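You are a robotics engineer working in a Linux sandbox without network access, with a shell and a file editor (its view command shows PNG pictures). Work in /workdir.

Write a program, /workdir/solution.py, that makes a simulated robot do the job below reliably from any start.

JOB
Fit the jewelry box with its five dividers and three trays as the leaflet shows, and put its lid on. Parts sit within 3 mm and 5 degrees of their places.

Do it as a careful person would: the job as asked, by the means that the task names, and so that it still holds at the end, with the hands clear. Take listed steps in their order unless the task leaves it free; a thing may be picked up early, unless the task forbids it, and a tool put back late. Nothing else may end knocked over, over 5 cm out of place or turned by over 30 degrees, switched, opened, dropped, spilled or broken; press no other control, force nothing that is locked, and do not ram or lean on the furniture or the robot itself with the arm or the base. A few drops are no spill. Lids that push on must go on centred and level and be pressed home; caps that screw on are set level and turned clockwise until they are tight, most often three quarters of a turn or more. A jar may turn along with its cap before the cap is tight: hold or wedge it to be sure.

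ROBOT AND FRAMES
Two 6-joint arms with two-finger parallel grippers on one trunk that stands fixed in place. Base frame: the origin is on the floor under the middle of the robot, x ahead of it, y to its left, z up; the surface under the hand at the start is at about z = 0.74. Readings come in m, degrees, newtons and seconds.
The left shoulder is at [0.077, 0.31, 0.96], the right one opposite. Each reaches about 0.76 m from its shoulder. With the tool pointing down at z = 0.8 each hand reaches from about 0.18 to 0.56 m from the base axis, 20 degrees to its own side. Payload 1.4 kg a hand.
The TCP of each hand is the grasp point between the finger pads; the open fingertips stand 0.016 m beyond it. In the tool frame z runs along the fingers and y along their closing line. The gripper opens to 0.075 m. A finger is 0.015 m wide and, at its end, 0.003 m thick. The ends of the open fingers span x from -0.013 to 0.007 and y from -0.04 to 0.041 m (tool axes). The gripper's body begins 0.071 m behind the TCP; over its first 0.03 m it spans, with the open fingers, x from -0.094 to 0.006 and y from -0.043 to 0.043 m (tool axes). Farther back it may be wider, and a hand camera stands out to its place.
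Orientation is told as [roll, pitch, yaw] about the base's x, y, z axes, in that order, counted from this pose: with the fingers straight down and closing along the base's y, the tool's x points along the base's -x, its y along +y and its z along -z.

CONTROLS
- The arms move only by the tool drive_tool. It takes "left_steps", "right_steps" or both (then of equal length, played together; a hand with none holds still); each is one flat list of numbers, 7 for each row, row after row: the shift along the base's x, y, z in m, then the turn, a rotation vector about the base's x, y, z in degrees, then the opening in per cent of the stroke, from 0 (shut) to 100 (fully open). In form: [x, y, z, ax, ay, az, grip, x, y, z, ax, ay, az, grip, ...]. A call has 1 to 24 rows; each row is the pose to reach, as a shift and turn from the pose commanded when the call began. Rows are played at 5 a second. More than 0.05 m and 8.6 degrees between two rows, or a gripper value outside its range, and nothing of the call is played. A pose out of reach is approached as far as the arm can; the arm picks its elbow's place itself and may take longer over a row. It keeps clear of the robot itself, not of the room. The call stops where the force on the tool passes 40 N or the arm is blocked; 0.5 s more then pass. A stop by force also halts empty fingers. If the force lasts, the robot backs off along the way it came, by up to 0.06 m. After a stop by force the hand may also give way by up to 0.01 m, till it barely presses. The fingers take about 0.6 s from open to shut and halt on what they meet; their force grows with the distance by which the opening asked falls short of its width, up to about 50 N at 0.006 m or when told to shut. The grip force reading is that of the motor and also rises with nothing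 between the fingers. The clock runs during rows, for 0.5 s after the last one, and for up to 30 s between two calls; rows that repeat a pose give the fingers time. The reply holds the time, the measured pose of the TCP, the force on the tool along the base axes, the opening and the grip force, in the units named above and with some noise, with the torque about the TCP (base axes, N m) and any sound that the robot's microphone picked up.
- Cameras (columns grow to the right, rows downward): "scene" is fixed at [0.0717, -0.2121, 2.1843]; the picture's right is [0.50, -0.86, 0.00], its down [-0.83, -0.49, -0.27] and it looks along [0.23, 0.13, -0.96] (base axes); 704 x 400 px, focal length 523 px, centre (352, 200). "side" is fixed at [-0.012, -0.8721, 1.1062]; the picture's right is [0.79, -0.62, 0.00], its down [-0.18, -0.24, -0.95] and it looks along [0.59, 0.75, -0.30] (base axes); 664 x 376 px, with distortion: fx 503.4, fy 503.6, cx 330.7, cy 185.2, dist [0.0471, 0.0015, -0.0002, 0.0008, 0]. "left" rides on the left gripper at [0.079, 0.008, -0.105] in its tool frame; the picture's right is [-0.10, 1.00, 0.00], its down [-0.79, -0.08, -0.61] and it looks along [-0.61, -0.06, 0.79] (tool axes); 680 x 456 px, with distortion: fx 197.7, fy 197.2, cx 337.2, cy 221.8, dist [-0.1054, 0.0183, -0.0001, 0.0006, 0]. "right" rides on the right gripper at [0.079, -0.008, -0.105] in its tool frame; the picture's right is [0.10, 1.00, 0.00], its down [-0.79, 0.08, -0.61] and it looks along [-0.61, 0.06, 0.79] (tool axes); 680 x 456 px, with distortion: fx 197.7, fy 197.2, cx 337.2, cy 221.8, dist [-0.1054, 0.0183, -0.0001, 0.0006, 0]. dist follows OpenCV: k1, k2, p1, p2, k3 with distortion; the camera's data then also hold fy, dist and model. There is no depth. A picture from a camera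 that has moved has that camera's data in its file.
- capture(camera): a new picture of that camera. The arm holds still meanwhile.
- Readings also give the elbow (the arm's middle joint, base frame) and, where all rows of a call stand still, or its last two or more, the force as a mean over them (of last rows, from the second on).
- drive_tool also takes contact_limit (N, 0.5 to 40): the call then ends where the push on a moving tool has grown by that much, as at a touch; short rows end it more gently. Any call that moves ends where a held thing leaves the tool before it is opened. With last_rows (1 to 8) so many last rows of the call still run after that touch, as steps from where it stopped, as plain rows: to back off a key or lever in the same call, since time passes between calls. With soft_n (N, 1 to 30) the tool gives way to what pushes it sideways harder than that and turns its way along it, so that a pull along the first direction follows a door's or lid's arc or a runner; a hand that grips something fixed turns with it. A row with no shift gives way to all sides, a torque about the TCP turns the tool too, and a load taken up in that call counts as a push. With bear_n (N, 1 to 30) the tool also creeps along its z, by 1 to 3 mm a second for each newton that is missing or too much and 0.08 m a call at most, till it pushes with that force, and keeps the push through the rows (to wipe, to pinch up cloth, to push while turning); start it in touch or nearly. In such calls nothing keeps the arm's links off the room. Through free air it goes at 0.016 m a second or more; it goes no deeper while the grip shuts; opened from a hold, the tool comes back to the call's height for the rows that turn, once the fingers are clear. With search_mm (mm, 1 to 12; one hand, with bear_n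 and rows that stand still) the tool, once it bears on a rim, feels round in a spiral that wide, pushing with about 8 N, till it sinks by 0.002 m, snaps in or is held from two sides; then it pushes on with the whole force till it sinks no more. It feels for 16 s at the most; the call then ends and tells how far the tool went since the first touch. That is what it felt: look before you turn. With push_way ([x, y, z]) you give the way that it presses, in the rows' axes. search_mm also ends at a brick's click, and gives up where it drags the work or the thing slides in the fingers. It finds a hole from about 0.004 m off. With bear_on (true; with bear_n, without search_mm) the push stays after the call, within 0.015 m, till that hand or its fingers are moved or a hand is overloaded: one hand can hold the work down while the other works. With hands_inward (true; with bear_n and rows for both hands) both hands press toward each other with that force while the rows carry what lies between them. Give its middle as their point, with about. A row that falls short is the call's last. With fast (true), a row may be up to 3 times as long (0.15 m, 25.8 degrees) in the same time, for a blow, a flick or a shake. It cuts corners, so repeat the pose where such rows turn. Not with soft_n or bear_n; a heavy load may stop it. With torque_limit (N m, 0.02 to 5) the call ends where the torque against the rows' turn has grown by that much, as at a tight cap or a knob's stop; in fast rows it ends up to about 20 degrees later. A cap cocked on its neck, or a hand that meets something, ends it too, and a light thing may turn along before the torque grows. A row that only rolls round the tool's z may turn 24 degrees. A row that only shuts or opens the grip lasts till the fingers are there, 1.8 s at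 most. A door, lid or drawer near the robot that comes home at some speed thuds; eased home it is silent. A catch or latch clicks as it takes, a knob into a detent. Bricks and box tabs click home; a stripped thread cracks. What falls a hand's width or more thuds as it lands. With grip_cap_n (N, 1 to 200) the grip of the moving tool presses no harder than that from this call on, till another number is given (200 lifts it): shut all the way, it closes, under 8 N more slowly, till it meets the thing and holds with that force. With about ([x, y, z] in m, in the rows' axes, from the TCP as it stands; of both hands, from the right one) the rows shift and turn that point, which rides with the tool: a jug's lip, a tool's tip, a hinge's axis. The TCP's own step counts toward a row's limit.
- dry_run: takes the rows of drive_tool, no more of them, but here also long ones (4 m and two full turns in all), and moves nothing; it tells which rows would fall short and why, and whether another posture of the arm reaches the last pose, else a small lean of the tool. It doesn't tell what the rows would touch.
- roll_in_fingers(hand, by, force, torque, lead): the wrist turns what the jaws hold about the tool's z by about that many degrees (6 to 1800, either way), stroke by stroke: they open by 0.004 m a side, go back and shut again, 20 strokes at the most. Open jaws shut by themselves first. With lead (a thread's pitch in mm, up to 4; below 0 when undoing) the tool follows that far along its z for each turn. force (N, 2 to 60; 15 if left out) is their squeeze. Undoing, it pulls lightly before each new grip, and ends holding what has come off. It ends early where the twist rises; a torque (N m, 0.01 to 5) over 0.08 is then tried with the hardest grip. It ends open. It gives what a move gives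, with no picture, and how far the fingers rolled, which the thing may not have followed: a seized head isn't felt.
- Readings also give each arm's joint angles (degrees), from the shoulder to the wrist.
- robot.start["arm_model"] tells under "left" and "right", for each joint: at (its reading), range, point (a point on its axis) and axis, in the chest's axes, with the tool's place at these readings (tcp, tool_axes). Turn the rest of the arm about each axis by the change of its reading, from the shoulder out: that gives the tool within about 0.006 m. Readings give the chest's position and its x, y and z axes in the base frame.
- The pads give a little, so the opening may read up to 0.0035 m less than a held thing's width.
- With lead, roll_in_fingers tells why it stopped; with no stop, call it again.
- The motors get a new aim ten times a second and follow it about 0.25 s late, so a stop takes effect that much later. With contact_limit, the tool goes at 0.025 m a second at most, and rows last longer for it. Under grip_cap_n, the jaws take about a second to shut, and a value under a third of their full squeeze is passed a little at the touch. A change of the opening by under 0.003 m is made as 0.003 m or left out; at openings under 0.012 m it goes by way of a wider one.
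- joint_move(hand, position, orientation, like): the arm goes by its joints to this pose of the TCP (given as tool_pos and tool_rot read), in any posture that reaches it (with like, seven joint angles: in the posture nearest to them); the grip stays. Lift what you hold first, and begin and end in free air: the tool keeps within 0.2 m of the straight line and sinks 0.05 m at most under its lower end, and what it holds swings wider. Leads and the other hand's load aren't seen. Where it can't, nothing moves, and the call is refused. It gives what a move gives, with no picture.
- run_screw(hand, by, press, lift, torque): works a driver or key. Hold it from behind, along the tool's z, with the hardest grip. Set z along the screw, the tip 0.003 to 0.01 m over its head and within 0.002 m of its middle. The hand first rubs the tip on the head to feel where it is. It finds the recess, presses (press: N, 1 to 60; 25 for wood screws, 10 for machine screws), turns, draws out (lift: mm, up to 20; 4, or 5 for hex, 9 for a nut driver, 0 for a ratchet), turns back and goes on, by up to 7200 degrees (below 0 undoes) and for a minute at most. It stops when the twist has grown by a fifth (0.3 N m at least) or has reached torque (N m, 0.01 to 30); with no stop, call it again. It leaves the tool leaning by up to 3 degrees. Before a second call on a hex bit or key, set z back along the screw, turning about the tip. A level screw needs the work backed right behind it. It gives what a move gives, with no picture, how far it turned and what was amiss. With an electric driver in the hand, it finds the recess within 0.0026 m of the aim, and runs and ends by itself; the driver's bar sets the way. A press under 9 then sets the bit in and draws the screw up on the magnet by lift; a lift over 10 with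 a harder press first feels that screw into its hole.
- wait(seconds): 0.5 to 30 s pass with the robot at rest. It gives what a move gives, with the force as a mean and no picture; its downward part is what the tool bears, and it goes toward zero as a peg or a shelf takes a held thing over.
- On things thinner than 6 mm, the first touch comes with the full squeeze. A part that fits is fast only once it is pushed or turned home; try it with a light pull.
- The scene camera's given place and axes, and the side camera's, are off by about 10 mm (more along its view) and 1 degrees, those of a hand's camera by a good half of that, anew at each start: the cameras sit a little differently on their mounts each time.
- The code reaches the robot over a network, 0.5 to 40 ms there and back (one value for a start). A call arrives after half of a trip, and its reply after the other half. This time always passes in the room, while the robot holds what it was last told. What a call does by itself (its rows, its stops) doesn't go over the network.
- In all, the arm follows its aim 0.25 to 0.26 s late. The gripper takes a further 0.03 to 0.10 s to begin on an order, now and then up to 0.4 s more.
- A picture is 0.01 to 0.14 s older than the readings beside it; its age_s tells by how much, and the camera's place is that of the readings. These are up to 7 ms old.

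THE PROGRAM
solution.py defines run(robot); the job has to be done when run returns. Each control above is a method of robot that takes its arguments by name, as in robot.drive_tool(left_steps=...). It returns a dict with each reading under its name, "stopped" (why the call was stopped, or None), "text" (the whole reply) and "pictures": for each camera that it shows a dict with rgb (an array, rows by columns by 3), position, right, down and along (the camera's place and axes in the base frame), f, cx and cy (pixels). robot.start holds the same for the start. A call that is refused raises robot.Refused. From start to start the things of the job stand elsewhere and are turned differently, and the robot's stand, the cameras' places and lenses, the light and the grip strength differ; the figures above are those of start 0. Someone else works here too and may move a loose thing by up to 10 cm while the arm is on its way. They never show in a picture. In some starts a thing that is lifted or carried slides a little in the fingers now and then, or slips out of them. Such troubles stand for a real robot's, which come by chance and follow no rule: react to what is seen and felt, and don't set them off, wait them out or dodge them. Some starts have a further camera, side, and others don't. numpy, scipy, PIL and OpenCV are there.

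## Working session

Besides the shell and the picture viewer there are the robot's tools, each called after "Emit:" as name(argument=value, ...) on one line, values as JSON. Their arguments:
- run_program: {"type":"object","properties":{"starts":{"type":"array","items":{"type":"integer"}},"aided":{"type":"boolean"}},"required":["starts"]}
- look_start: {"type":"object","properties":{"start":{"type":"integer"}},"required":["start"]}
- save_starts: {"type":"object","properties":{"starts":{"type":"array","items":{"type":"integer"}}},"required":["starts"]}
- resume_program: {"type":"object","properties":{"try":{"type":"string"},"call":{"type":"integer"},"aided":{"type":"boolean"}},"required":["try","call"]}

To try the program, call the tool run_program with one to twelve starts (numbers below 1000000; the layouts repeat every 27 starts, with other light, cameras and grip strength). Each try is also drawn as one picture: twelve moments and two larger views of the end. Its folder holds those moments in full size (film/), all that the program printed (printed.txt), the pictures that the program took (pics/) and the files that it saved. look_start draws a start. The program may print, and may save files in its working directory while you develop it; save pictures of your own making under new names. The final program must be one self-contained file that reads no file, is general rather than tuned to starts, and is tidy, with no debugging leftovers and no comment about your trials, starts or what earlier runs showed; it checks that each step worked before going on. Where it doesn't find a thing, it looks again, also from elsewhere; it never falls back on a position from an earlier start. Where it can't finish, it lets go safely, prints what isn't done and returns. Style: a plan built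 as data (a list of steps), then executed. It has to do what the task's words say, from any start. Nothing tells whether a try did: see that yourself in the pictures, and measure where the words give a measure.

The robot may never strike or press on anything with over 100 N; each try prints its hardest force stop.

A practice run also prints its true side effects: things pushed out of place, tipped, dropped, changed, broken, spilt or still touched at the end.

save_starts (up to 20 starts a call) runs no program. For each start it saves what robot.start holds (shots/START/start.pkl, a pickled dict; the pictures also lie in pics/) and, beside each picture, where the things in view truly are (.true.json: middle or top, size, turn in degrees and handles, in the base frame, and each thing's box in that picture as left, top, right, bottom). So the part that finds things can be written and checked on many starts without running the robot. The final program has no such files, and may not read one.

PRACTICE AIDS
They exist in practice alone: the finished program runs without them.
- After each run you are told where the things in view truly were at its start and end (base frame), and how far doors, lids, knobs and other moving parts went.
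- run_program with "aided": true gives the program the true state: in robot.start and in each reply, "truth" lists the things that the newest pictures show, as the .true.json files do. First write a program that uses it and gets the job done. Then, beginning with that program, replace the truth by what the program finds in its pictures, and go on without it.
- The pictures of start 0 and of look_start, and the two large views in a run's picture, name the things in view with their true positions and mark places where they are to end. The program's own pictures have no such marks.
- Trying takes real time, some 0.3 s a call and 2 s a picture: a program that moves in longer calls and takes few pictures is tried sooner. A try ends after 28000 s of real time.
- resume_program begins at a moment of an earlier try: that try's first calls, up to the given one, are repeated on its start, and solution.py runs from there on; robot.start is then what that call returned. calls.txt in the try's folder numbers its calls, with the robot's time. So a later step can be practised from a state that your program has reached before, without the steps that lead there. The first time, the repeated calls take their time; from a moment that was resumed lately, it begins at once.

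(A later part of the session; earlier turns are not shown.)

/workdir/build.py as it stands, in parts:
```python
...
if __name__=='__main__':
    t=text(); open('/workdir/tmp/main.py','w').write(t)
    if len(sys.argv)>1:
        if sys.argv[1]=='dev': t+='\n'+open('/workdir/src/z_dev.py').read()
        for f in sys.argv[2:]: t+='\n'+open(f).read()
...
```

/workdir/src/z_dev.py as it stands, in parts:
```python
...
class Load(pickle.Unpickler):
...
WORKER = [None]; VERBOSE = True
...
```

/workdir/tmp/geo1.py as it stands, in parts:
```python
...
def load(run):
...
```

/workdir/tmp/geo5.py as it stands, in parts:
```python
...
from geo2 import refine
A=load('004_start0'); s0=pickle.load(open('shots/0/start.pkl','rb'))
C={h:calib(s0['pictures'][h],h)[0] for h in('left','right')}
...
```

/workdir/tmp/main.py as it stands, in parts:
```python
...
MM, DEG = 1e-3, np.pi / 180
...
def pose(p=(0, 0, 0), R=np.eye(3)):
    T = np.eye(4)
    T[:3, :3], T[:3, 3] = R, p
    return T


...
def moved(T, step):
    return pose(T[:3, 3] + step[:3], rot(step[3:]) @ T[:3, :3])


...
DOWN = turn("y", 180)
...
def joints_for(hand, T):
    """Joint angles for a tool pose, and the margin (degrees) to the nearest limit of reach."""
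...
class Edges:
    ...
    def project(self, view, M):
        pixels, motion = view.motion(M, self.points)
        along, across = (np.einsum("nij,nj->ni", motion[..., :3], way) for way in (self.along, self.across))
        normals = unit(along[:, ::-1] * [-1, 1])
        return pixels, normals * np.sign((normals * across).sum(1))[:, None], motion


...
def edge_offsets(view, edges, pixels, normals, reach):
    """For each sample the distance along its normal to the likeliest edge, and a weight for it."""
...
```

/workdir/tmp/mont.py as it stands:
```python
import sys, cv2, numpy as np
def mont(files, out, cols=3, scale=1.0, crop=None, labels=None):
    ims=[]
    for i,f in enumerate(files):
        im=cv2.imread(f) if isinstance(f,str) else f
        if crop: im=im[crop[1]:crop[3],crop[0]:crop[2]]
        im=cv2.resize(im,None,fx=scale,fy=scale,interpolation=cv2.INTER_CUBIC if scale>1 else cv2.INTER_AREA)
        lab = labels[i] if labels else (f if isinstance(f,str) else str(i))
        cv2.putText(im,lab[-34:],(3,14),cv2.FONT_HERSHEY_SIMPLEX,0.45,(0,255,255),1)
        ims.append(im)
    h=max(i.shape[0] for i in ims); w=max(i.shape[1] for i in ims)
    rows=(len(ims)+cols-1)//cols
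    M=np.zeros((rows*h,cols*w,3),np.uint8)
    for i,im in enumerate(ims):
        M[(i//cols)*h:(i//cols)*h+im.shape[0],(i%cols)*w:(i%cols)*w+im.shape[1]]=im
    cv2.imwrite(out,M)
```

```bash
cd /workdir; head -62 runs/008_start0/printed.txt | cut -c1-190; python - <<'E'
import pickle
L=pickle.load(open('runs/008_start0/log.pkl','rb'))
print(L[107][2]['text'][:900])
E
```

```text
#3 survey box(438,-12,-101) board(478,305,84) board(478,-315,95) long(548,293,85) long(503,305,84) short(360,315,85) short(408,312,85) short(455,308,85) red(398,-485,8) green(498,-200,76) bl
#3 slide [437.5 -12.5] -101 -> [420.  20.] -90
#3 approach box left pitch 10 roll 0 w 10.3 cost 0.0 [437.5 -12.5 740. ] -101
#6 look L box:0.89/361/s9
#8 look L box:0.78/345/s15
#12 look L box:0.77/297/s0
#13 gripped w 10.7 miss [ 1.3 -0.   0.8  0.   0.2  0.1] err [-2.   2.6 -5.3  2.1  1.8  0.5]
#18 look L box:0.88/360/s1
#18 box at [430.2  15.8 740.1] -90
#18 ==== put_in ('long', 0, 20.5, 0) t=34 real=32
#18 approach long left pitch 0 roll 0 w 5.6 cost 0.0 [549.2 301.1 749. ] 84
#21 look L long:0.96/121/s7 long:0.98/126/s13 short:0.95/167/s6 short:0.86/220/s1 short:0.94/146/s1
#23 look L long:0.97/128/s1 long:1.00/153/s1 short:0.87/178/s0 short:0.94/165/s0 short:0.95/172/s0
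#26 look L long:0.84/120/s6 long:1.00/154/s1 short:0.99/180/s1 short:0.95/168/s0 short:0.96/108/s0
#27 gripped w 5.6 miss [-2.5 -0.4 -0.  -0.2  0.1  0. ] err [-3.2 -3.4 -2.6 -0.7  1.3  1.8]
#30 look L long:0.94/53/s0
#30 hold [ 2.4 -0.2  0.3 -0.5 -0.2 -0.5] w 5.6
#33 look L long:0.96/119/s0
#33 hold [ 2.7 -0.1  0.4 -0.7  0.4 -0.4] w 5.6
#38 look L long:0.98/123/s0 box:0.91/242/s11 rel [-473.5 -192.5  192.5    6.8    6.9  -70.9]
#39 look R box:0.94/437/s13 long:- rel [-473.2 -192.7  192.3    6.8    6.9  -70.8]
fit the far long divider: the left arm stopped: out of reach
#42    go miss [-3.5  1.6 -6.4  0.7  0.9 -0.4] rel [-24.4 -14.7  70.9  -1.    0.3   4.3] F [ 1.  -0.6 -1.5]
#43    go miss [-3.   0.6 -3.3  0.5  0.6 -0.2] rel [-25.2 -18.   73.9  -1.6   0.8   4.1] F [-1.8  1.6  0.1]
#48 survey box(429,24,-89) board(530,313,83) board(515,-314,93) long(601,303,83) short(409,328,83) short(457,321,83) short(504,315,83) red(430,-480,7) green(538,-197,75) blue(388,-288,130) l
#48 ==== put_in ('long', 0, 20.5, 0) t=104 real=105
#51 look L long:0.95/125/s0
#51 hold [ 2.5 -0.1  1.3 -0.8  0.7 -0.4] w 5.6
#54 look L long:1.00/125/s0 box:0.91/296/s15 rel [-15.4  -8.3  80.1  -0.8   4.4  -0.2]
#55 look R box:0.95/410/s3 long:0.98/166/s1 rel [-15.3  -8.3  81.   -0.8   3.8  -0.1]
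#56    go miss [-2.2  0.9 -6.7  1.2  0.9 -0.1] rel [-1.4 -2.6 54.3 -0.8  1.2 -0.1] F [-3.9  3.7 -1.2]
#57    go miss [-2.4  1.5 -5.6  0.6  0.4  0. ] rel [-1.8 -2.6 55.4 -0.4  0.6  0. ] F [ 2.1 -1.3 -1.1]
#58    go miss [-1.7  0.6 -1.9  0.1  0.1  0. ] rel [-0.6 -1.8 59.1 -0.1  0.1  0. ] F [ 1.8 -1.9 -1.3]
#59    go miss [ 1.8 -0.6  2.1 -0.3 -0.5  0.1] rel [ 0.8  2.  63.1  0.5 -0.3  0.1] F [-2.1  0.8 -1. ]
#60    go miss [-1.  -0.9  0.4 -0.  -0.2 -0.1] rel [ 0.9 -1.  61.4  0.2 -0.  -0.1] F [ 2.2 -1.5 -0.3]
#61 look L long:1.00/122/s0 box:0.97/317/s3 rel [-0.3 -1.8 60.8 -0.   0.2 -0. ]
#62 look R box:0.93/389/s2 long:0.95/167/s1 rel [-0.3 -1.8 60.5 -0.2  0.3 -0.1]
#63    go miss [-0.4  1.5 -2.2  0.3  0.1  0.1] rel [-1.7 -0.4 54.8 -0.1  0.3  0.1] F [ 2.7 -1.9  1.9]
#64    go miss [ 1.1 -2.3  3.1 -0.4 -0.2 -0.1] rel [ 2.5  1.2 60.1  0.2 -0.4 -0.1] F [ 0.2 -1.3  0.6]
#65    go miss [ 3.4 -1.6  2.  -0.3 -0.5  0.1] rel [ 1.7  3.6 59.   0.5 -0.3  0.1] F [-3.2  2.8 -0.6]
#66    go miss [-2.6  0.5 -2.5  0.2  0.2 -0.2] rel [-0.7 -2.7 54.5 -0.2  0.2 -0.2] F [ 3.5 -2.   1.4]
#67    go miss [ 1.2  0.1  2.1 -0.1 -0.2  0.1] rel [-0.1  1.3 59.1  0.2 -0.1  0.1] F [-3.9  1.7 -0.6]
#68    go miss [ 1.1 -0.9  2.2 -0.2 -0.2 -0.1] rel [ 1.   1.2 52.2  0.2 -0.2 -0.1] F [ 2.4 -0.8  4.4]
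#69    wiggle miss [ 3.1 -2.2  2.8 -0.6 -0.5 -0.4] rel [ 2.5  3.3 52.8  0.5 -0.6 -0.4] F [-0.7  0.7 -0.3]
#70 look L long:0.97/122/s1 box:0.96/309/s1 rel [ 3.7  2.7 52.9  0.4 -0.9 -0.4]
#71 look R box:0.97/400/s2 long:0.99/191/s8 rel [ 4.4  2.8 53.   0.3 -2.5 -0.3]
#72    go miss [ 0.  -0.6  2.3 -0.2 -0.3 -0.4] rel [ 0.7  0.1 59.3  0.3 -0.2 -0.4] F [-3.6  3.  -1. ]
#73    go miss [ 1.4  0.8 -0.   0.2  0.2  0.2] rel [-0.9  1.3 57.  -0.2  0.2  0.2] F [-3.1  2.9 -0.5]
#74    go miss [-2.5  1.8 -3.3  0.8  0.8 -0.1] rel [-2.2 -2.8 53.7 -0.8  0.8 -0.1] F [ 4.3 -3.1  0.8]
#75    go miss [ 0.4  1.8 -1.   0.2 -0.1  0.1] rel [-1.9  0.5 56.   0.1  0.2  0.1] F [ 3.6 -2.8 -0.4]
#76    go miss [ 0.4 -2.1  2.8 -0.2 -0.3 -0.2] rel [ 2.2  0.5 59.8  0.3 -0.2 -0.2] F [-0.4  0.4  0.3]
#77    go miss [ 1.   0.9  1.   0.1 -0.3  0.1] rel [-0.9  1.2 51.   0.3  0.1  0.1] F [-1.6  0.9  0.3]
#78 look L long:1.00/119/s0 box:0.98/311/s1 rel [-0.4  0.7 51.2  0.2  0.2  0. ]
#79 look R box:0.97/422/s0 long:0.97/197/s1 rel [-0.5  0.7 51.   0.2  0.1 -0. ]
#80    go miss [ 0.3 -0.3  1.5 -0.3 -0.4  0.1] rel [ 0.4  0.4  3.5  0.4 -0.3  0.1] F [-0.6 -0.2  0.1]
#81    go miss [-0.6  0.1  2.6 -0.2 -0.4 -0. ] rel [-0.  -0.5 -0.4  0.4 -0.2 -0. ] F [ 1.2 -3.4  3.7]
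#85 look L box:0.97/322/s2 long:0.97/117/s1 rel [ 0.1 -0.4 -0.8  0.  -0.6 -0.1]
#86 look R box:0.93/467/s1 long:0.99/152/s2 rel [-0.2 -0.3  0.3 -0.1 -0.1 -0.1]
#86 truth [('long ', -0.3, 20.0, 22.0, 0)]
#86 ==== put_in ('long', 0, -20.5, 0) t=161 real=164
#86 approach long left pitch 0 roll -3 w 5.6 cost 0.2 [600.8 303.3 749. ] 83
#88 look L long:0.98/130/s4 short:0.99/170/s1 short:0.99/163/s0
time_s: 187.9
left_tool_pos: [0.4122, 0.0232, 0.8547]
left_tool_rot: [1.0, -0.8, -92.1]
left_force: [0.0, -0.7, -0.2]
left_torque: [-0.01, 0.01, 0.03]
left_gripper_width: 0.0052
left_grasp_force: 50.2
left_joint angles: [42.4, 49.4, 0.0, 62.7, 66.6, 90.0, -49.6]
left_elbow: [0.223, 0.151, 1.1321]
left hand out of reach, approached as far as the arm can: row 1 (row 1: the arm would meet the other arm; short by 0.013 m and 2.0 degrees)
right_tool_pos: [0.2249, 0.0609, 0.8781]
right_tool_rot: [-0.2, -27.0, 66.1]
right_force: [-0.1, -1.1, 0.5]
right_torque: [0.0, 0.03, 0.05]
right_gripper_width: 0.0122
right_grasp_force: 0.0
right_joint angles: [65.5, 16.7, 0.0, 110.6, 25.7, 89.9, -0.5]
right_elbow: [0.0999, -0.213, 1.213]
left joints allow a turn about the tool's z of: [60.0, 0.0]
chest position: [0.0, -0.0001, 0.9599]
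chest axes: [[1.0, 0.0, 0.0], [0.0, 1.0, 0.0], [0.0, 0.0, 1.0]]
```

View /workdir/runs/008_start0/film.png

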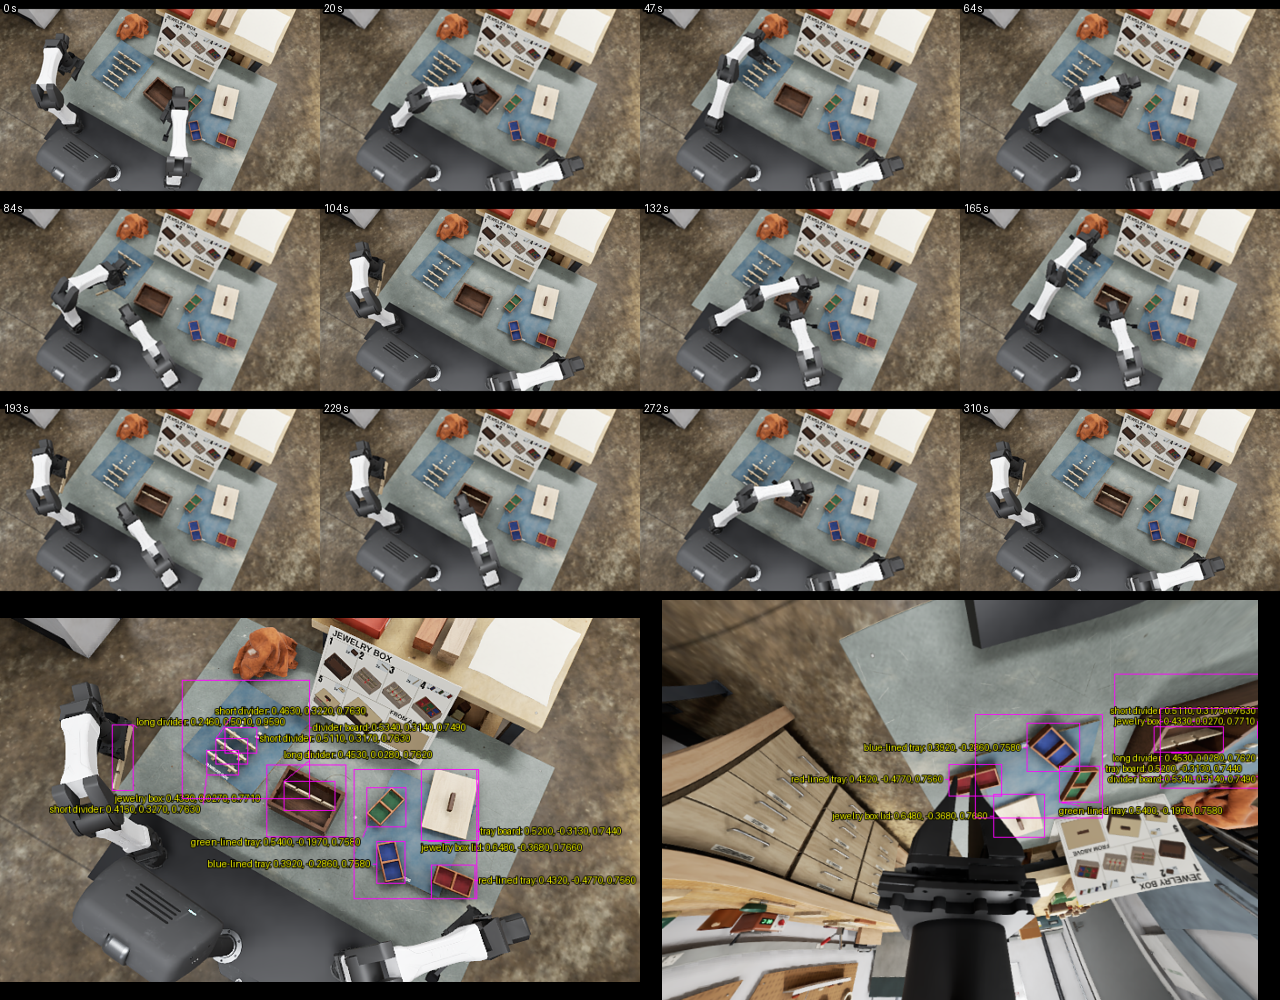

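```bash
cd /workdir; cat > tmp/dev.py <<'E'
import sys,pickle,glob,json,os
src=open('/workdir/tmp/main.py').read()+'\n'+open('/workdir/src/z_dev.py').read()
exec(compile(src,'devsol','exec'),globals())
sys.path.insert(0,'/workdir/tmp')
from mont import mont
class _T: n=0; t=0; truth=[]
TAP=_T()
def snap(run,n,tag='snap'):
    s=Load(open(glob.glob(f'/workdir/runs/{run}*/snap/{tag}_{n:04d}.pkl')[0],'rb')).load(); WORKER[0]=s; return s
def pic(run,n):
    f=glob.glob(f'/workdir/runs/{run}*/pics/{n:03d}_*.png')[0]; d=json.load(open(f[:-3]+'json')); d['rgb']=cv2.imread(f)[...,::-1].copy(); d['name']=f.split('_')[-1][:-4]; return d
def log(run): return pickle.load(open(glob.glob(f'/workdir/runs/{run}*/log.pkl')[0],'rb'))
def overlay(p,view,fits,scale=2):
    im=cv2.resize(p['rgb'][...,::-1],None,fx=scale,fy=scale,interpolation=cv2.INTER_CUBIC)
    for e,f,ex in fits:
        px,n,_=e.project(view,f.M); o,w=edge_offsets(view,e,px,n,1.5)
        for q,a,b in zip(px,o,w): cv2.circle(im,tuple(np.round(((q+.5)*scale-.5)*8).astype(int).tolist()),7,(0,255,0) if b>0 and abs(a)<.8 else (0,0,255),-1,cv2.LINE_AA,3)
    return im
E
cat > tmp/t_joint.py <<'E'
from dev import *
np.set_printoptions(precision=2)
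L=log('008'); s=pickle.load(open('shots/0/start.pkl','rb'))
def rd(r,h='left'): return pose(r[h+'_tool_pos'],Rotation.from_euler('xyz',r[h+'_tool_rot'],degrees=True).as_matrix()@DOWN[:3,:3])
aim=rd(s); q0=None
for n,(name,k,r) in enumerate(L,1):
    if 'left_steps' in k:
        rows=np.reshape(k['left_steps'],(-1,7)); a0=joints_for('left',aim)[0]; aim=moved(aim,rows[-1,:6]*np.repeat([1,DEG],3))
        if 'out of reach' in r['text']: aim=rd(r); print('short',[l for l in r['text'].splitlines() if 'out of' in l])
        a=joints_for('left',aim)[0]; q=joints_for('left',rd(r))[0]
        if n<34 or 52<n<85: print(n,len(rows),'dcmd',(a-a0).round(1),'lag',a-q,'dq',(q-q0).round(1) if q0 is not None else '')
        q0=q
E
python tmp/t_joint.py | sed 's/  */ /g'
```

```text
1 7 dcmd [-15.8 -5.8 12.7 -16.2 -4.9 4.1] lag [-0.04 -0.19 -0.01 -0.37 -0.42 0.5 ] dq 
4 24 dcmd [ 87.9 38.7 -23.5 -11.8 -3.8 -29.5] lag [-0.19 0.12 0.08 -0.55 -0.57 -0.73] dq [ 88.1 38.4 -23.6 -11.6 -3.7 -28.3]
5 2 dcmd [ 2.5 1.1 -0.7 -0.3 -0.1 -0.9] lag [-0.02 0.26 -0.24 -0.27 -0.19 -0.48] dq [ 2.4 1. -0.4 -0.6 -0.5 -1.1]
7 6 dcmd [ -3.3 8.1 -11.4 2. -1.7 -7.2] lag [ 0.04 0.1 0.08 0.2 -0.23 -0.52] dq [ -3.3 8.3 -11.7 1.5 -1.6 -7.2]
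9 2 dcmd [-0.4 0.4 0.7 -1.9 1.2 0.5] lag [-0.07 0.12 0.39 -0.54 0.41 0.02] dq [-0.3 0.4 0.4 -1.1 0.6 -0. ]
10 3 dcmd [ 0.7 2. 1.6 -3.6 -0.4 1. ] lag [ 0.03 0.59 -0.4 -0.3 0.06 0.44] dq [ 0.6 1.5 2.4 -3.8 -0.1 0.5]
11 2 dcmd [-0.3 0.3 -0.7 1.1 -0.1 -0.4] lag [ 0.05 0.57 -0.49 0.57 -0. -0. ] dq [-0.3 0.4 -0.6 0.2 0. 0. ]
13 3 dcmd [0. 0. 0. 0. 0. 0.] lag [-0.05 0.47 -0.4 0.49 -0.05 0.31] dq [ 0.1 0.1 -0.1 0.1 0.1 -0.3]
14 11 dcmd [ 3.8 -13.9 24.6 -14.3 2.5 17.5] lag [ 0.12 -0.1 0.47 0.69 -0.4 1.48] dq [ 3.6 -13.3 23.8 -14.5 2.8 16.3]
15 2 dcmd [-0.1 0.5 -0.8 -0.7 0.4 -1.5] lag [ 0.01 0.24 -0.16 -0.07 -0.06 -0.26] dq [-0. 0.1 -0.1 0.1 0.1 0.3]
16 3 dcmd [0. 0. 0. 0. 0. 0.] lag [ 0.03 0.17 -0.01 -0.15 -0.05 -0.24] dq [-0. 0.1 -0.1 0.1 -0. -0. ]
17 4 dcmd [-0. -4.1 -4.7 9.1 0.1 0.2] lag [-0.03 -0.4 0.15 0.13 0. 0.14] dq [ 0. -3.5 -4.8 8.8 -0. -0.1]
19 24 dcmd [-38.4 17.9 -30.3 19.4 3.2 96.7] lag [-0.09 -0.11 0.67 0.02 0.33 1.1 ] dq [-38.3 17.6 -30.9 19.5 2.9 95.8]
20 10 dcmd [-11.2 5.2 -8.8 5.6 0.9 28.2] lag [-0.17 0.5 -0.53 0.62 0.05 0.57] dq [-11.1 4.6 -7.6 5. 1.2 28.7]
22 5 dcmd [-1. 4.5 1.8 -6.6 2.6 -3.9] lag [-0.05 0.23 0.15 -0.36 0.44 -0.27] dq [-1.2 4.8 1.1 -5.6 2.2 -3.1]
24 2 dcmd [ 0.4 -0.3 1.7 -1.7 0.4 1.2] lag [ 0.04 -0.22 0.67 -0.83 0.51 0.54] dq [ 0.3 0.1 1.2 -1.3 0.3 0.4]
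25 3 dcmd [-0.3 1.8 2.2 -3.7 -0.5 -0.5] lag [-0.11 -0.2 1.43 -1.39 0.1 0.03] dq [-0.1 1.8 1.4 -3.2 -0.1 -0. ]
27 3 dcmd [0. 0. 0. 0. 0. 0.] lag [-0.12 -0.21 1.41 -1.33 0. 0.12] dq [ 0. 0. 0. -0.1 0.1 -0.1]
28 5 dcmd [ 0.1 -1.2 -1.7 3.5 -0. -0.1] lag [-0.09 -0.51 0. 0.86 0.05 0. ] dq [ 0.1 -0.9 -0.3 1.4 -0. -0. ]
29 5 dcmd [ 0.1 -3.1 -8.2 11.5 -0. -0. ] lag [ 0.05 -0.39 0.03 0.29 0.04 -0.06] dq [-0. -3.2 -8.2 12. -0. 0.1]
31 24 dcmd [ 24.3 3.4 -6.9 4.1 0.5 -67. ] lag [ 0.07 0.1 -0.24 0.2 0.22 -0.56] dq [ 24.3 2.9 -6.6 4.2 0.3 -66.5]
32 23 dcmd [ 21.7 3. -6.1 3.7 0.4 -59.8] lag [ 0.15 -0.71 1.7 -0.87 0.5 -0.42] dq [ 21.6 3.8 -8.1 4.8 0.1 -60. ]
short ['left hand out of reach, approached as far as the arm can: row 20 (row 20: the arm would meet the other arm; short by 0.011 m and 2.0 degrees)']
56 4 dcmd [-0. 1.8 2.2 -6.8 -3. 0.1] lag [-0.36 -1.46 2.7 -2.46 -0.95 0.02] dq [ 0. 2.7 0.5 -4.7 -2. -0. ]
57 2 dcmd [-0.2 -1.4 1.2 -1. -0.3 -0. ] lag [-0.42 -1.36 1.34 -1.7 -1.04 0.01] dq [-0.1 -1.5 2.5 -1.7 -0.2 -0. ]
58 2 dcmd [-0.1 -0.1 -0.9 1.1 -0.1 -0. ] lag [-0.46 -0.91 0.25 -0.45 -0.98 0.03] dq [-0. -0.6 0.2 -0.1 -0.2 -0. ]
59 2 dcmd [-0.1 0.4 -1. 0.5 0.5 -0. ] lag [-0.38 -0.66 0.52 -0.3 -0.52 0.02] dq [-0.1 0.2 -1.3 0.4 0.1 -0. ]
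60 2 dcmd [ 0.3 0.2 0.1 0.2 0.1 -0. ] lag [-0.35 -0.34 0.03 0.03 -0.51 -0.04] dq [ 0.3 -0.1 0.6 -0.1 0.1 0. ]
63 2 dcmd [-0.3 0. 1. -2.2 0.1 0. ] lag [-0.4 -0.4 -0.12 -0.84 -0.52 0. ] dq [-0.2 0.1 1.2 -1.3 0.1 -0. ]
64 2 dcmd [ 0.1 -0.2 -0.5 1.1 -0.7 -0. ] lag [-0.42 -0.75 0.98 -0.53 -0.84 0.07] dq [ 0.1 0.2 -1.6 0.8 -0.4 -0.1]
65 2 dcmd [-0.1 -0.2 0.9 -1.1 1.1 -0.1] lag [-0.36 -1.24 2.24 -1.48 -0. -0.05] dq [-0.1 0.3 -0.4 -0.1 0.3 0.1]
66 2 dcmd [ 0.3 -0.4 1.1 -0.3 -0.5 0.1] lag [-0.33 -0.66 0.44 -0.65 -0.42 0.07] dq [ 0.2 -1. 2.9 -1.1 -0. -0.1]
67 2 dcmd [-0.3 0.5 -1.3 1.1 -0. -0.1] lag [-0.36 -0.61 1.04 -0.51 -0.47 -0.06] dq [-0.2 0.4 -1.9 1. 0. 0.1]
68 6 dcmd [ 0.1 -0. 1.6 -2.5 0. 0.1] lag [-0.33 -0.85 1.55 -1.64 -0.38 0.12] dq [ 0.1 0.2 1.1 -1.4 -0.1 -0.1]
69 22 dcmd [-0.1 0. -0.3 0.5 -0.1 -0.2] lag [-0.38 -0.89 1.51 -0.89 -0.31 0.23] dq [-0.1 0.1 -0.3 -0.2 -0.1 -0.3]
72 2 dcmd [ 0.7 1.9 -4.5 4.5 2.2 1.1] lag [-0.24 -0.01 0.06 0.06 0.1 0.85] dq [ 0.5 1. -3. 3.5 1.8 0.5]
73 2 dcmd [-0.3 0.5 -0.5 0.3 -0.6 0.2] lag [-0.27 -1.04 1.92 -1.12 -0.46 0.74] dq [-0.3 1.5 -2.4 1.5 0. 0.3]
74 2 dcmd [ 0.3 -0.8 1.5 -1.1 0. -0.5] lag [-0.23 -1.73 2.29 -2.11 -0.55 0.29] dq [ 0.2 -0.1 1.1 -0.1 0.1 -0.1]
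75 2 dcmd [-0.3 -0.6 0.5 -0.8 0.1 -0.1] lag [-0.32 -1.35 1.47 -1.49 -0.55 0.23] dq [-0.2 -1. 1.4 -1.4 0.1 0. ]
76 2 dcmd [ 0.3 0.4 -0.6 1.1 -0.6 0. ] lag [-0.33 -1.23 2.24 -1.14 -1. 0.24] dq [ 0.3 0.2 -1.4 0.7 -0.2 -0. ]
77 7 dcmd [-0.3 0.1 2. -2.6 0.5 -0. ] lag [-0.37 -1.02 2.01 -1.78 -0.69 0.18] dq [-0.2 -0.1 2.3 -2. 0.2 0.1]
80 11 dcmd [ 0.1 2.3 6.6 -8.9 0.1 0.1] lag [-0.34 -0.52 1.2 -1.15 -0.42 0.1 ] dq [ 0. 1.8 7.4 -9.5 -0.2 0.1]
81 4 dcmd [ 0. 0.4 0.1 -0.2 -0. 0.1] lag [-0.37 -0.19 0.44 -0.54 -0.53 0.28] dq [ 0.1 0. 0.8 -0.8 0.1 -0. ]
82 3 dcmd [0. 0. 0. 0. 0. 0.] lag [-0.45 -0.78 1.47 -1.04 -0.61 0.2 ] dq [ 0.1 0.6 -1. 0.5 0.1 0.1]
83 4 dcmd [ 0.1 -2.1 -1.6 3.5 0.2 0. ] lag [-0.28 -1.22 1.09 -0.64 -0.4 0.37] dq [-0. -1.7 -1.2 3.1 -0. -0.1]
84 4 dcmd [-0. -1.9 -7.4 9.5 -0. -0.1] lag [-0.27 -1.19 1.17 -0.53 -0.45 0.28] dq [-0. -1.9 -7.5 9.4 -0. -0. ]
short ['left hand out of reach, approached as far as the arm can: row 1 (row 1: the arm would meet the other arm; short by 0.013 m and 2.0 degrees)']
short ['left hand out of reach, approached as far as the arm can: row 19 (row 19: the arm would meet the other arm; short by 0.011 m and 2.0 degrees)']
short ['left hand out of reach, approached as far as the arm can: row 20 (row 20: the arm would meet the other arm; short by 0.013 m and 3.0 degrees)']
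```

```bash
cd /workdir; ls; ls src tmp runs; wc -l src/*.py
```

```text
build.py
pics
runs
shots
solution.py
src
start0
tmp
runs:
003_start6
004_start0
005_start0
006_start3
006_start6
007_start0
008_start0

src:
a_geometry.py
b_shapes.py
c_vision.py
d_spot.py
e_things.py
f_arm.py
g_cell.py
h_work.py
z_dev.py

tmp:
a.png
b.png
base.py
base2.py
boxviews.pkl
boxviews2.pkl
c.png
dev.py
fake.py
fing.py
fing2.py
fingV.pkl
geo1.py
geo2.py
geo3.py
geo4.py
geo5.py
grip.py
kin.py
kin0.py
m0.png
m1.png
m2.png
main.py
mont.py
plan0.py
reach.py
t_joint.py
t_mount.py
t_plan.py
t_reach.py
t_site.py
t_spot.py
vis.py
  130 src/a_geometry.py
  135 src/b_shapes.py
  264 src/c_vision.py
   96 src/d_spot.py
   75 src/e_things.py
  137 src/f_arm.py
  219 src/g_cell.py
  366 src/h_work.py
   97 src/z_dev.py
 1519 total
```

```bash
cd /workdir; cat src/a_geometry.py src/b_shapes.py
```

```text
"""Fit a jewelry box with its dividers and trays and put its lid on.

The scene camera finds the things roughly. Their edges in the hand cameras then
give their poses, which one Kalman filter keeps together with the errors of both
hands. Lengths are in metres, except in the tables of shapes and grips (mm).
"""
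import functools
import itertools
from dataclasses import dataclass

import cv2
import numpy as np
from scipy.spatial.transform import Rotation

MM, DEG = 1e-3, np.pi / 180
TABLE = 0.74
SIDE = {"left": 1, "right": -1}


# ---------------------------------------------------------------- geometry

def rot(vector):
    return Rotation.from_rotvec(vector).as_matrix()


def pose(p=(0, 0, 0), R=np.eye(3)):
    T = np.eye(4)
    T[:3, :3], T[:3, 3] = R, p
    return T


def shift(x=0.0, y=0.0, z=0.0):
    return pose((x, y, z))


def turn(axis, degrees):
    i, j = {"x": (1, 2), "y": (2, 0), "z": (0, 1)}[axis]
    T = np.eye(4)
    T[i, i] = T[j, j] = np.cos(degrees * DEG)
    T[j, i] = np.sin(degrees * DEG)
    T[i, j] = -T[j, i]
    return T


def flat(x, y, z, yaw):
    return shift(x, y, z) @ turn("z", yaw)


def yaw_of(T):
    return np.arctan2(T[1, 0], T[0, 0]) / DEG


def inv(T):
    return pose(-T[:3, :3].T @ T[:3, 3], T[:3, :3].T)


def apply(T, points):
    return points @ T[:3, :3].T + T[:3, 3]


def as_pose(step):
    return pose(step[:3], rot(step[3:]))


def as_step(T):
    return np.r_[T[:3, 3], Rotation.from_matrix(T[:3, :3]).as_rotvec()]


def between(A, B):
    """Shift and rotation vector from pose A to pose B, in the axes that both are given in."""
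    return as_step(pose(B[:3, 3] - A[:3, 3], B[:3, :3] @ A[:3, :3].T))


def moved(T, step):
    return pose(T[:3, 3] + step[:3], rot(step[3:]) @ T[:3, :3])


def carry_over(X):
    """The matrix that turns a small step about the axes of the pose X into one about the axes that X is given in."""
    R = X[:3, :3]
    return np.block([[R, np.cross(X[:3, 3], R.T).T], [0 * R, R]])


def spread(*values):
    """Standard deviations of a pose from three values in mm and three in degrees."""
    return np.array(values) * np.repeat([MM, DEG], 3)


def unit(vectors):
    return vectors / (np.linalg.norm(vectors, axis=-1, keepdims=True) + 1e-12)


DOWN = turn("y", 180)


# ---------------------------------------------------------------- kinematics

UPPER_ARM, FOREARM, WRIST = 0.264, np.array([-0.06, 0, 0.245]), 0.074
TOOL = np.array([0.044, 0, 0.1663])
JOINT_RANGE = np.array([[-145, -85, 5, -85, 5, -115], [170, 115, 172, 85, 175, 115]])


def joints_for(hand, T):
    """Joint angles for a tool pose, and the margin (degrees) to the nearest limit of reach."""
    side = SIDE[hand]
    wrist = T[:3, 3] - T[:3, :3] @ TOOL - [0.06, 0.3 * side, 0.96]
    azimuth = np.arctan2(wrist[1], wrist[0])
    R = turn("z", -azimuth / DEG)[:3, :3] @ T[:3, :3]
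    pitch = np.arctan2(R[0, 2], R[2, 2]) % (2 * np.pi)
    out = np.hypot(*wrist[:2]) - 0.02 - WRIST * np.sin(pitch)
    up = wrist[2] - WRIST * np.cos(pitch)
    fore = np.linalg.norm(FOREARM)
    cosine = (out ** 2 + up ** 2 - UPPER_ARM ** 2 - fore ** 2) / (2 * UPPER_ARM * fore)
    bend = np.arccos(np.clip(cosine, -1, 1))
    shoulder = np.arctan2(out, up) - np.arctan2(fore * np.sin(bend), UPPER_ARM + fore * np.cos(bend))
    elbow = bend + np.arctan2(-FOREARM[0], FOREARM[2])
    q = np.array([-side * azimuth, shoulder, elbow, pitch - shoulder - elbow,
                  np.pi / 2 + side * np.arcsin(np.clip(R[1, 2], -1, 1)),
                  -side * np.arctan2(R[1, 0], R[1, 1])]) / DEG
    return q, min((q - JOINT_RANGE[0]).min(), (JOINT_RANGE[1] - q).min(), (0.985 - cosine) * 120)


def tool_at(hand, q):
    side = SIDE[hand]
    T = shift(0.06, 0.3 * side, 0.96) @ turn("z", -side * q[0]) @ shift(x=0.02)
    T = T @ turn("y", q[1]) @ shift(z=UPPER_ARM) @ turn("y", q[2]) @ pose(FOREARM)
    T = T @ turn("y", q[3]) @ shift(z=WRIST)
    return T @ turn("x", -side * (q[4] - 90)) @ turn("z", -side * q[5]) @ pose(TOOL)


# ---------------------------------------------------------------- shapes

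# Colour of upward and of upright faces against the table: lightness, warmth, greenness (logarithms).
PAINTS = {
    "table": ((0, 0, 0), (0, 0, 0)),
    "board": ((-0.25, -0.55, 0), (-1.0, -0.4, 0)),
    "walnut": ((-1.0, 1.1, -0.25), (-2.2, 1.2, -0.3)),
    "bottom": ((-1.9, 1.1, -0.25), (-2.2, 1.2, -0.3)),
    "maple": ((0.95, 0.3, -0.05), (-0.2, 0.5, -0.05)),
    "cherry": ((0.0, 1.7, -0.2), (-1.3, 1.9, -0.3)),
    "red": ((-1.5, 2.0, -1.2), (-1.3, 1.9, -0.3)),
    "green": ((-1.3, -0.35, 0.8), (-1.3, 1.9, -0.3)),
    "blue": ((-1.2, -1.9, -0.5), (-1.3, 1.9, -0.3)),
    "robot": ((-2.5, 0, 0), (-2.5, 0, 0)),
}
PAINT = {name: index for index, name in enumerate(PAINTS)}
COLOURS = np.array(list(PAINTS.values()), float)


class Shape:
    """A union of blocks, each given as (x range, y range, z range, paint)."""

    def __init__(self, blocks):
        corners = np.sort([block[:3] for block in blocks], axis=2) * MM
        self.lo, self.hi = corners[..., 0], corners[..., 1]
        self.paint = np.array([PAINT[block[3]] for block in blocks])
        self.bounds = np.array([self.lo.min(0), self.hi.max(0)])
        self.corners = np.array(list(itertools.product(*self.bounds.T)))

    def depth(self, points):
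        """How deep each point lies in each block (negative outside)."""
        return np.minimum(points[..., None, :] - self.lo, self.hi - points[..., None, :]).min(-1)

    def outline(self, step):
        """Points on the blocks' edges and the axis along which each edge runs."""
        found = []
        for lo, hi in zip(self.lo, self.hi):
            for axis in range(3):
                count = max(1, round((hi[axis] - lo[axis]) / step))
                ranges = list(zip(lo, hi))
                ranges[axis] = lo[axis] + (np.arange(count) + 0.5) / count * (hi[axis] - lo[axis])
                found += [(*point, axis) for point in itertools.product(*ranges)]
        found = np.array(found)
        return found[:, :3], found[:, 3].astype(int)

    def with_edges(self, step=3 * MM):
        """Keep samples of the edges that can show: those where the surface bends."""
        points, axes = self.outline(step)
        u, v = np.eye(3)[(axes + 1) % 3], np.eye(3)[(axes + 2) % 3]
        filled = sum((self.depth(points + 1e-5 * (a * u + b * v)) > 0).any(1).astype(int)
                     for a in (-1, 1) for b in (-1, 1))
        self.points, self.along = points[filled % 2 == 1], np.eye(3)[axes[filled % 2 == 1]]
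        return self

    def cast(self, T, eye, rays):
        """Range, paint and uprightness of the face that each ray meets first."""
        origin, way = apply(inv(T), eye), (rays @ T[:3, :3])[:, None] + 1e-12
        a, b = (self.lo - origin) / way, (self.hi - origin) / way
        entry = np.minimum(a, b)
        near, far = entry.max(2), np.maximum(a, b).min(2)
        near = np.where((near < far) & (near > 0), near, np.inf)
        each, block = np.arange(len(rays)), near.argmin(1)
        return near[each, block], self.paint[block], abs(T[2, entry[each, block].argmax(1)]) < 0.7


def both(half):
    return -half, half


def spans(half, gaps, width):
    """The stretches from -half to half that the gaps leave."""
    ends = [-half] + [gap + side * width / 2 for gap in gaps for side in (-1, 1)] + [half]
    return list(zip(ends[::2], ends[1::2]))


SHORT_GROOVES, LONG_GROOVES = (-45, 0, 45), (-20.5, 20.5)
BOX_FLOOR, BOX_RIM, DIVIDER_HEIGHT, TRAY_HEIGHT = 8, 62, 27.5, 18


def box_shape():
    wall = (BOX_FLOOR, BOX_RIM)
    blocks = [(both(100), both(70), (0, BOX_FLOOR), "bottom")]
    for s in (-1, 1):
        blocks += [((92.7 * s, 100 * s), both(70), wall, "walnut"), (both(92.7), (62.7 * s, 70 * s), wall, "walnut")]
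        blocks += [(x, (59.7 * s, 62.7 * s), wall, "walnut") for x in spans(89.7, SHORT_GROOVES, 7.7)]
        blocks += [((89.7 * s, 92.7 * s), y, wall, "walnut") for y in spans(62.7, LONG_GROOVES, 7.7)]
    return Shape(blocks).with_edges()


def divider_shape(length, slots, back, teeth):
    blocks = [(both(length / 2), both(2.8), back, "maple")]
    return Shape(blocks + [(x, both(2.8), teeth, "maple") for x in spans(length / 2, slots, 7.3)]).with_edges(2 * MM)


def tray_shape(lining):
    wall = (3.5, TRAY_HEIGHT)
    blocks = [(both(29), both(58), (0, 3.5), lining), (both(25.5), both(2.8), wall, "cherry")]
    for s in (-1, 1):
        blocks += [((25.5 * s, 29 * s), both(58), wall, "cherry"), (both(25.5), (54.5 * s, 58 * s), wall, "cherry")]
    return Shape(blocks).with_edges(2 * MM)


def lid_shape():
    return Shape([(both(88.5), both(58.5), (0, 6), "maple"), (both(100), both(70), (6, 14), "maple"),
                  (both(27.5), both(7), (14, 33), "walnut")]).with_edges()


BOARD = Shape([(both(140), both(160), (0, 9), "board")])


def gripper_shape(width, with_camera=True):
    """A close hull of the fingers, the gripper's body and its camera, in the tool frame."""
    blocks = [((-95, 8), both(47), (-101, -59), "robot"), ((-80, -8), both(40), (-280, -101), "robot")]
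    blocks += [((-8, 102), both(24), (-150, -92), "robot")] * with_camera
    for s in (-1, 1):
        inner = s * width / MM / 2
        for back, thick, z in ((-9, 3.5, (10, 16.5)), (-18, 5.3, (0, 10)), (-30, 7.7, (-13, 0)),
                               (-46, 16, (-33, -13)), (-65, 26, (-59, -33))):
            blocks.append(((back, 6), (inner, inner + s * thick), z, "robot"))
    return Shape(blocks)


@functools.cache
def gripper_points(width):
    return gripper_shape(width).outline(12 * MM)[0]


# A finger's outline as its camera sees it: corners (y from the pad's face) and the way out of the finger.
FINGER_OUTLINE = (
    ([(5.3, 2.2, 15.9), (5.6, 3.3, 11.3), (5.8, 7.5, -13), (6, 15.8, -33), (5.8, 24.3, -53)], (0, 1, 0)),
    ([(0, 0.2, 14.4), (-6.2, 0.2, 13.7), (-18, 0.2, 0.3), (-32, 1.1, -15.6), (-43, 1.5, -30)], (-1, 0, 1)),
    ([(4.5, 0.2, 15.8), (4.5, 1.2, 15.6)], (0.3, 0, 1)),
)
```

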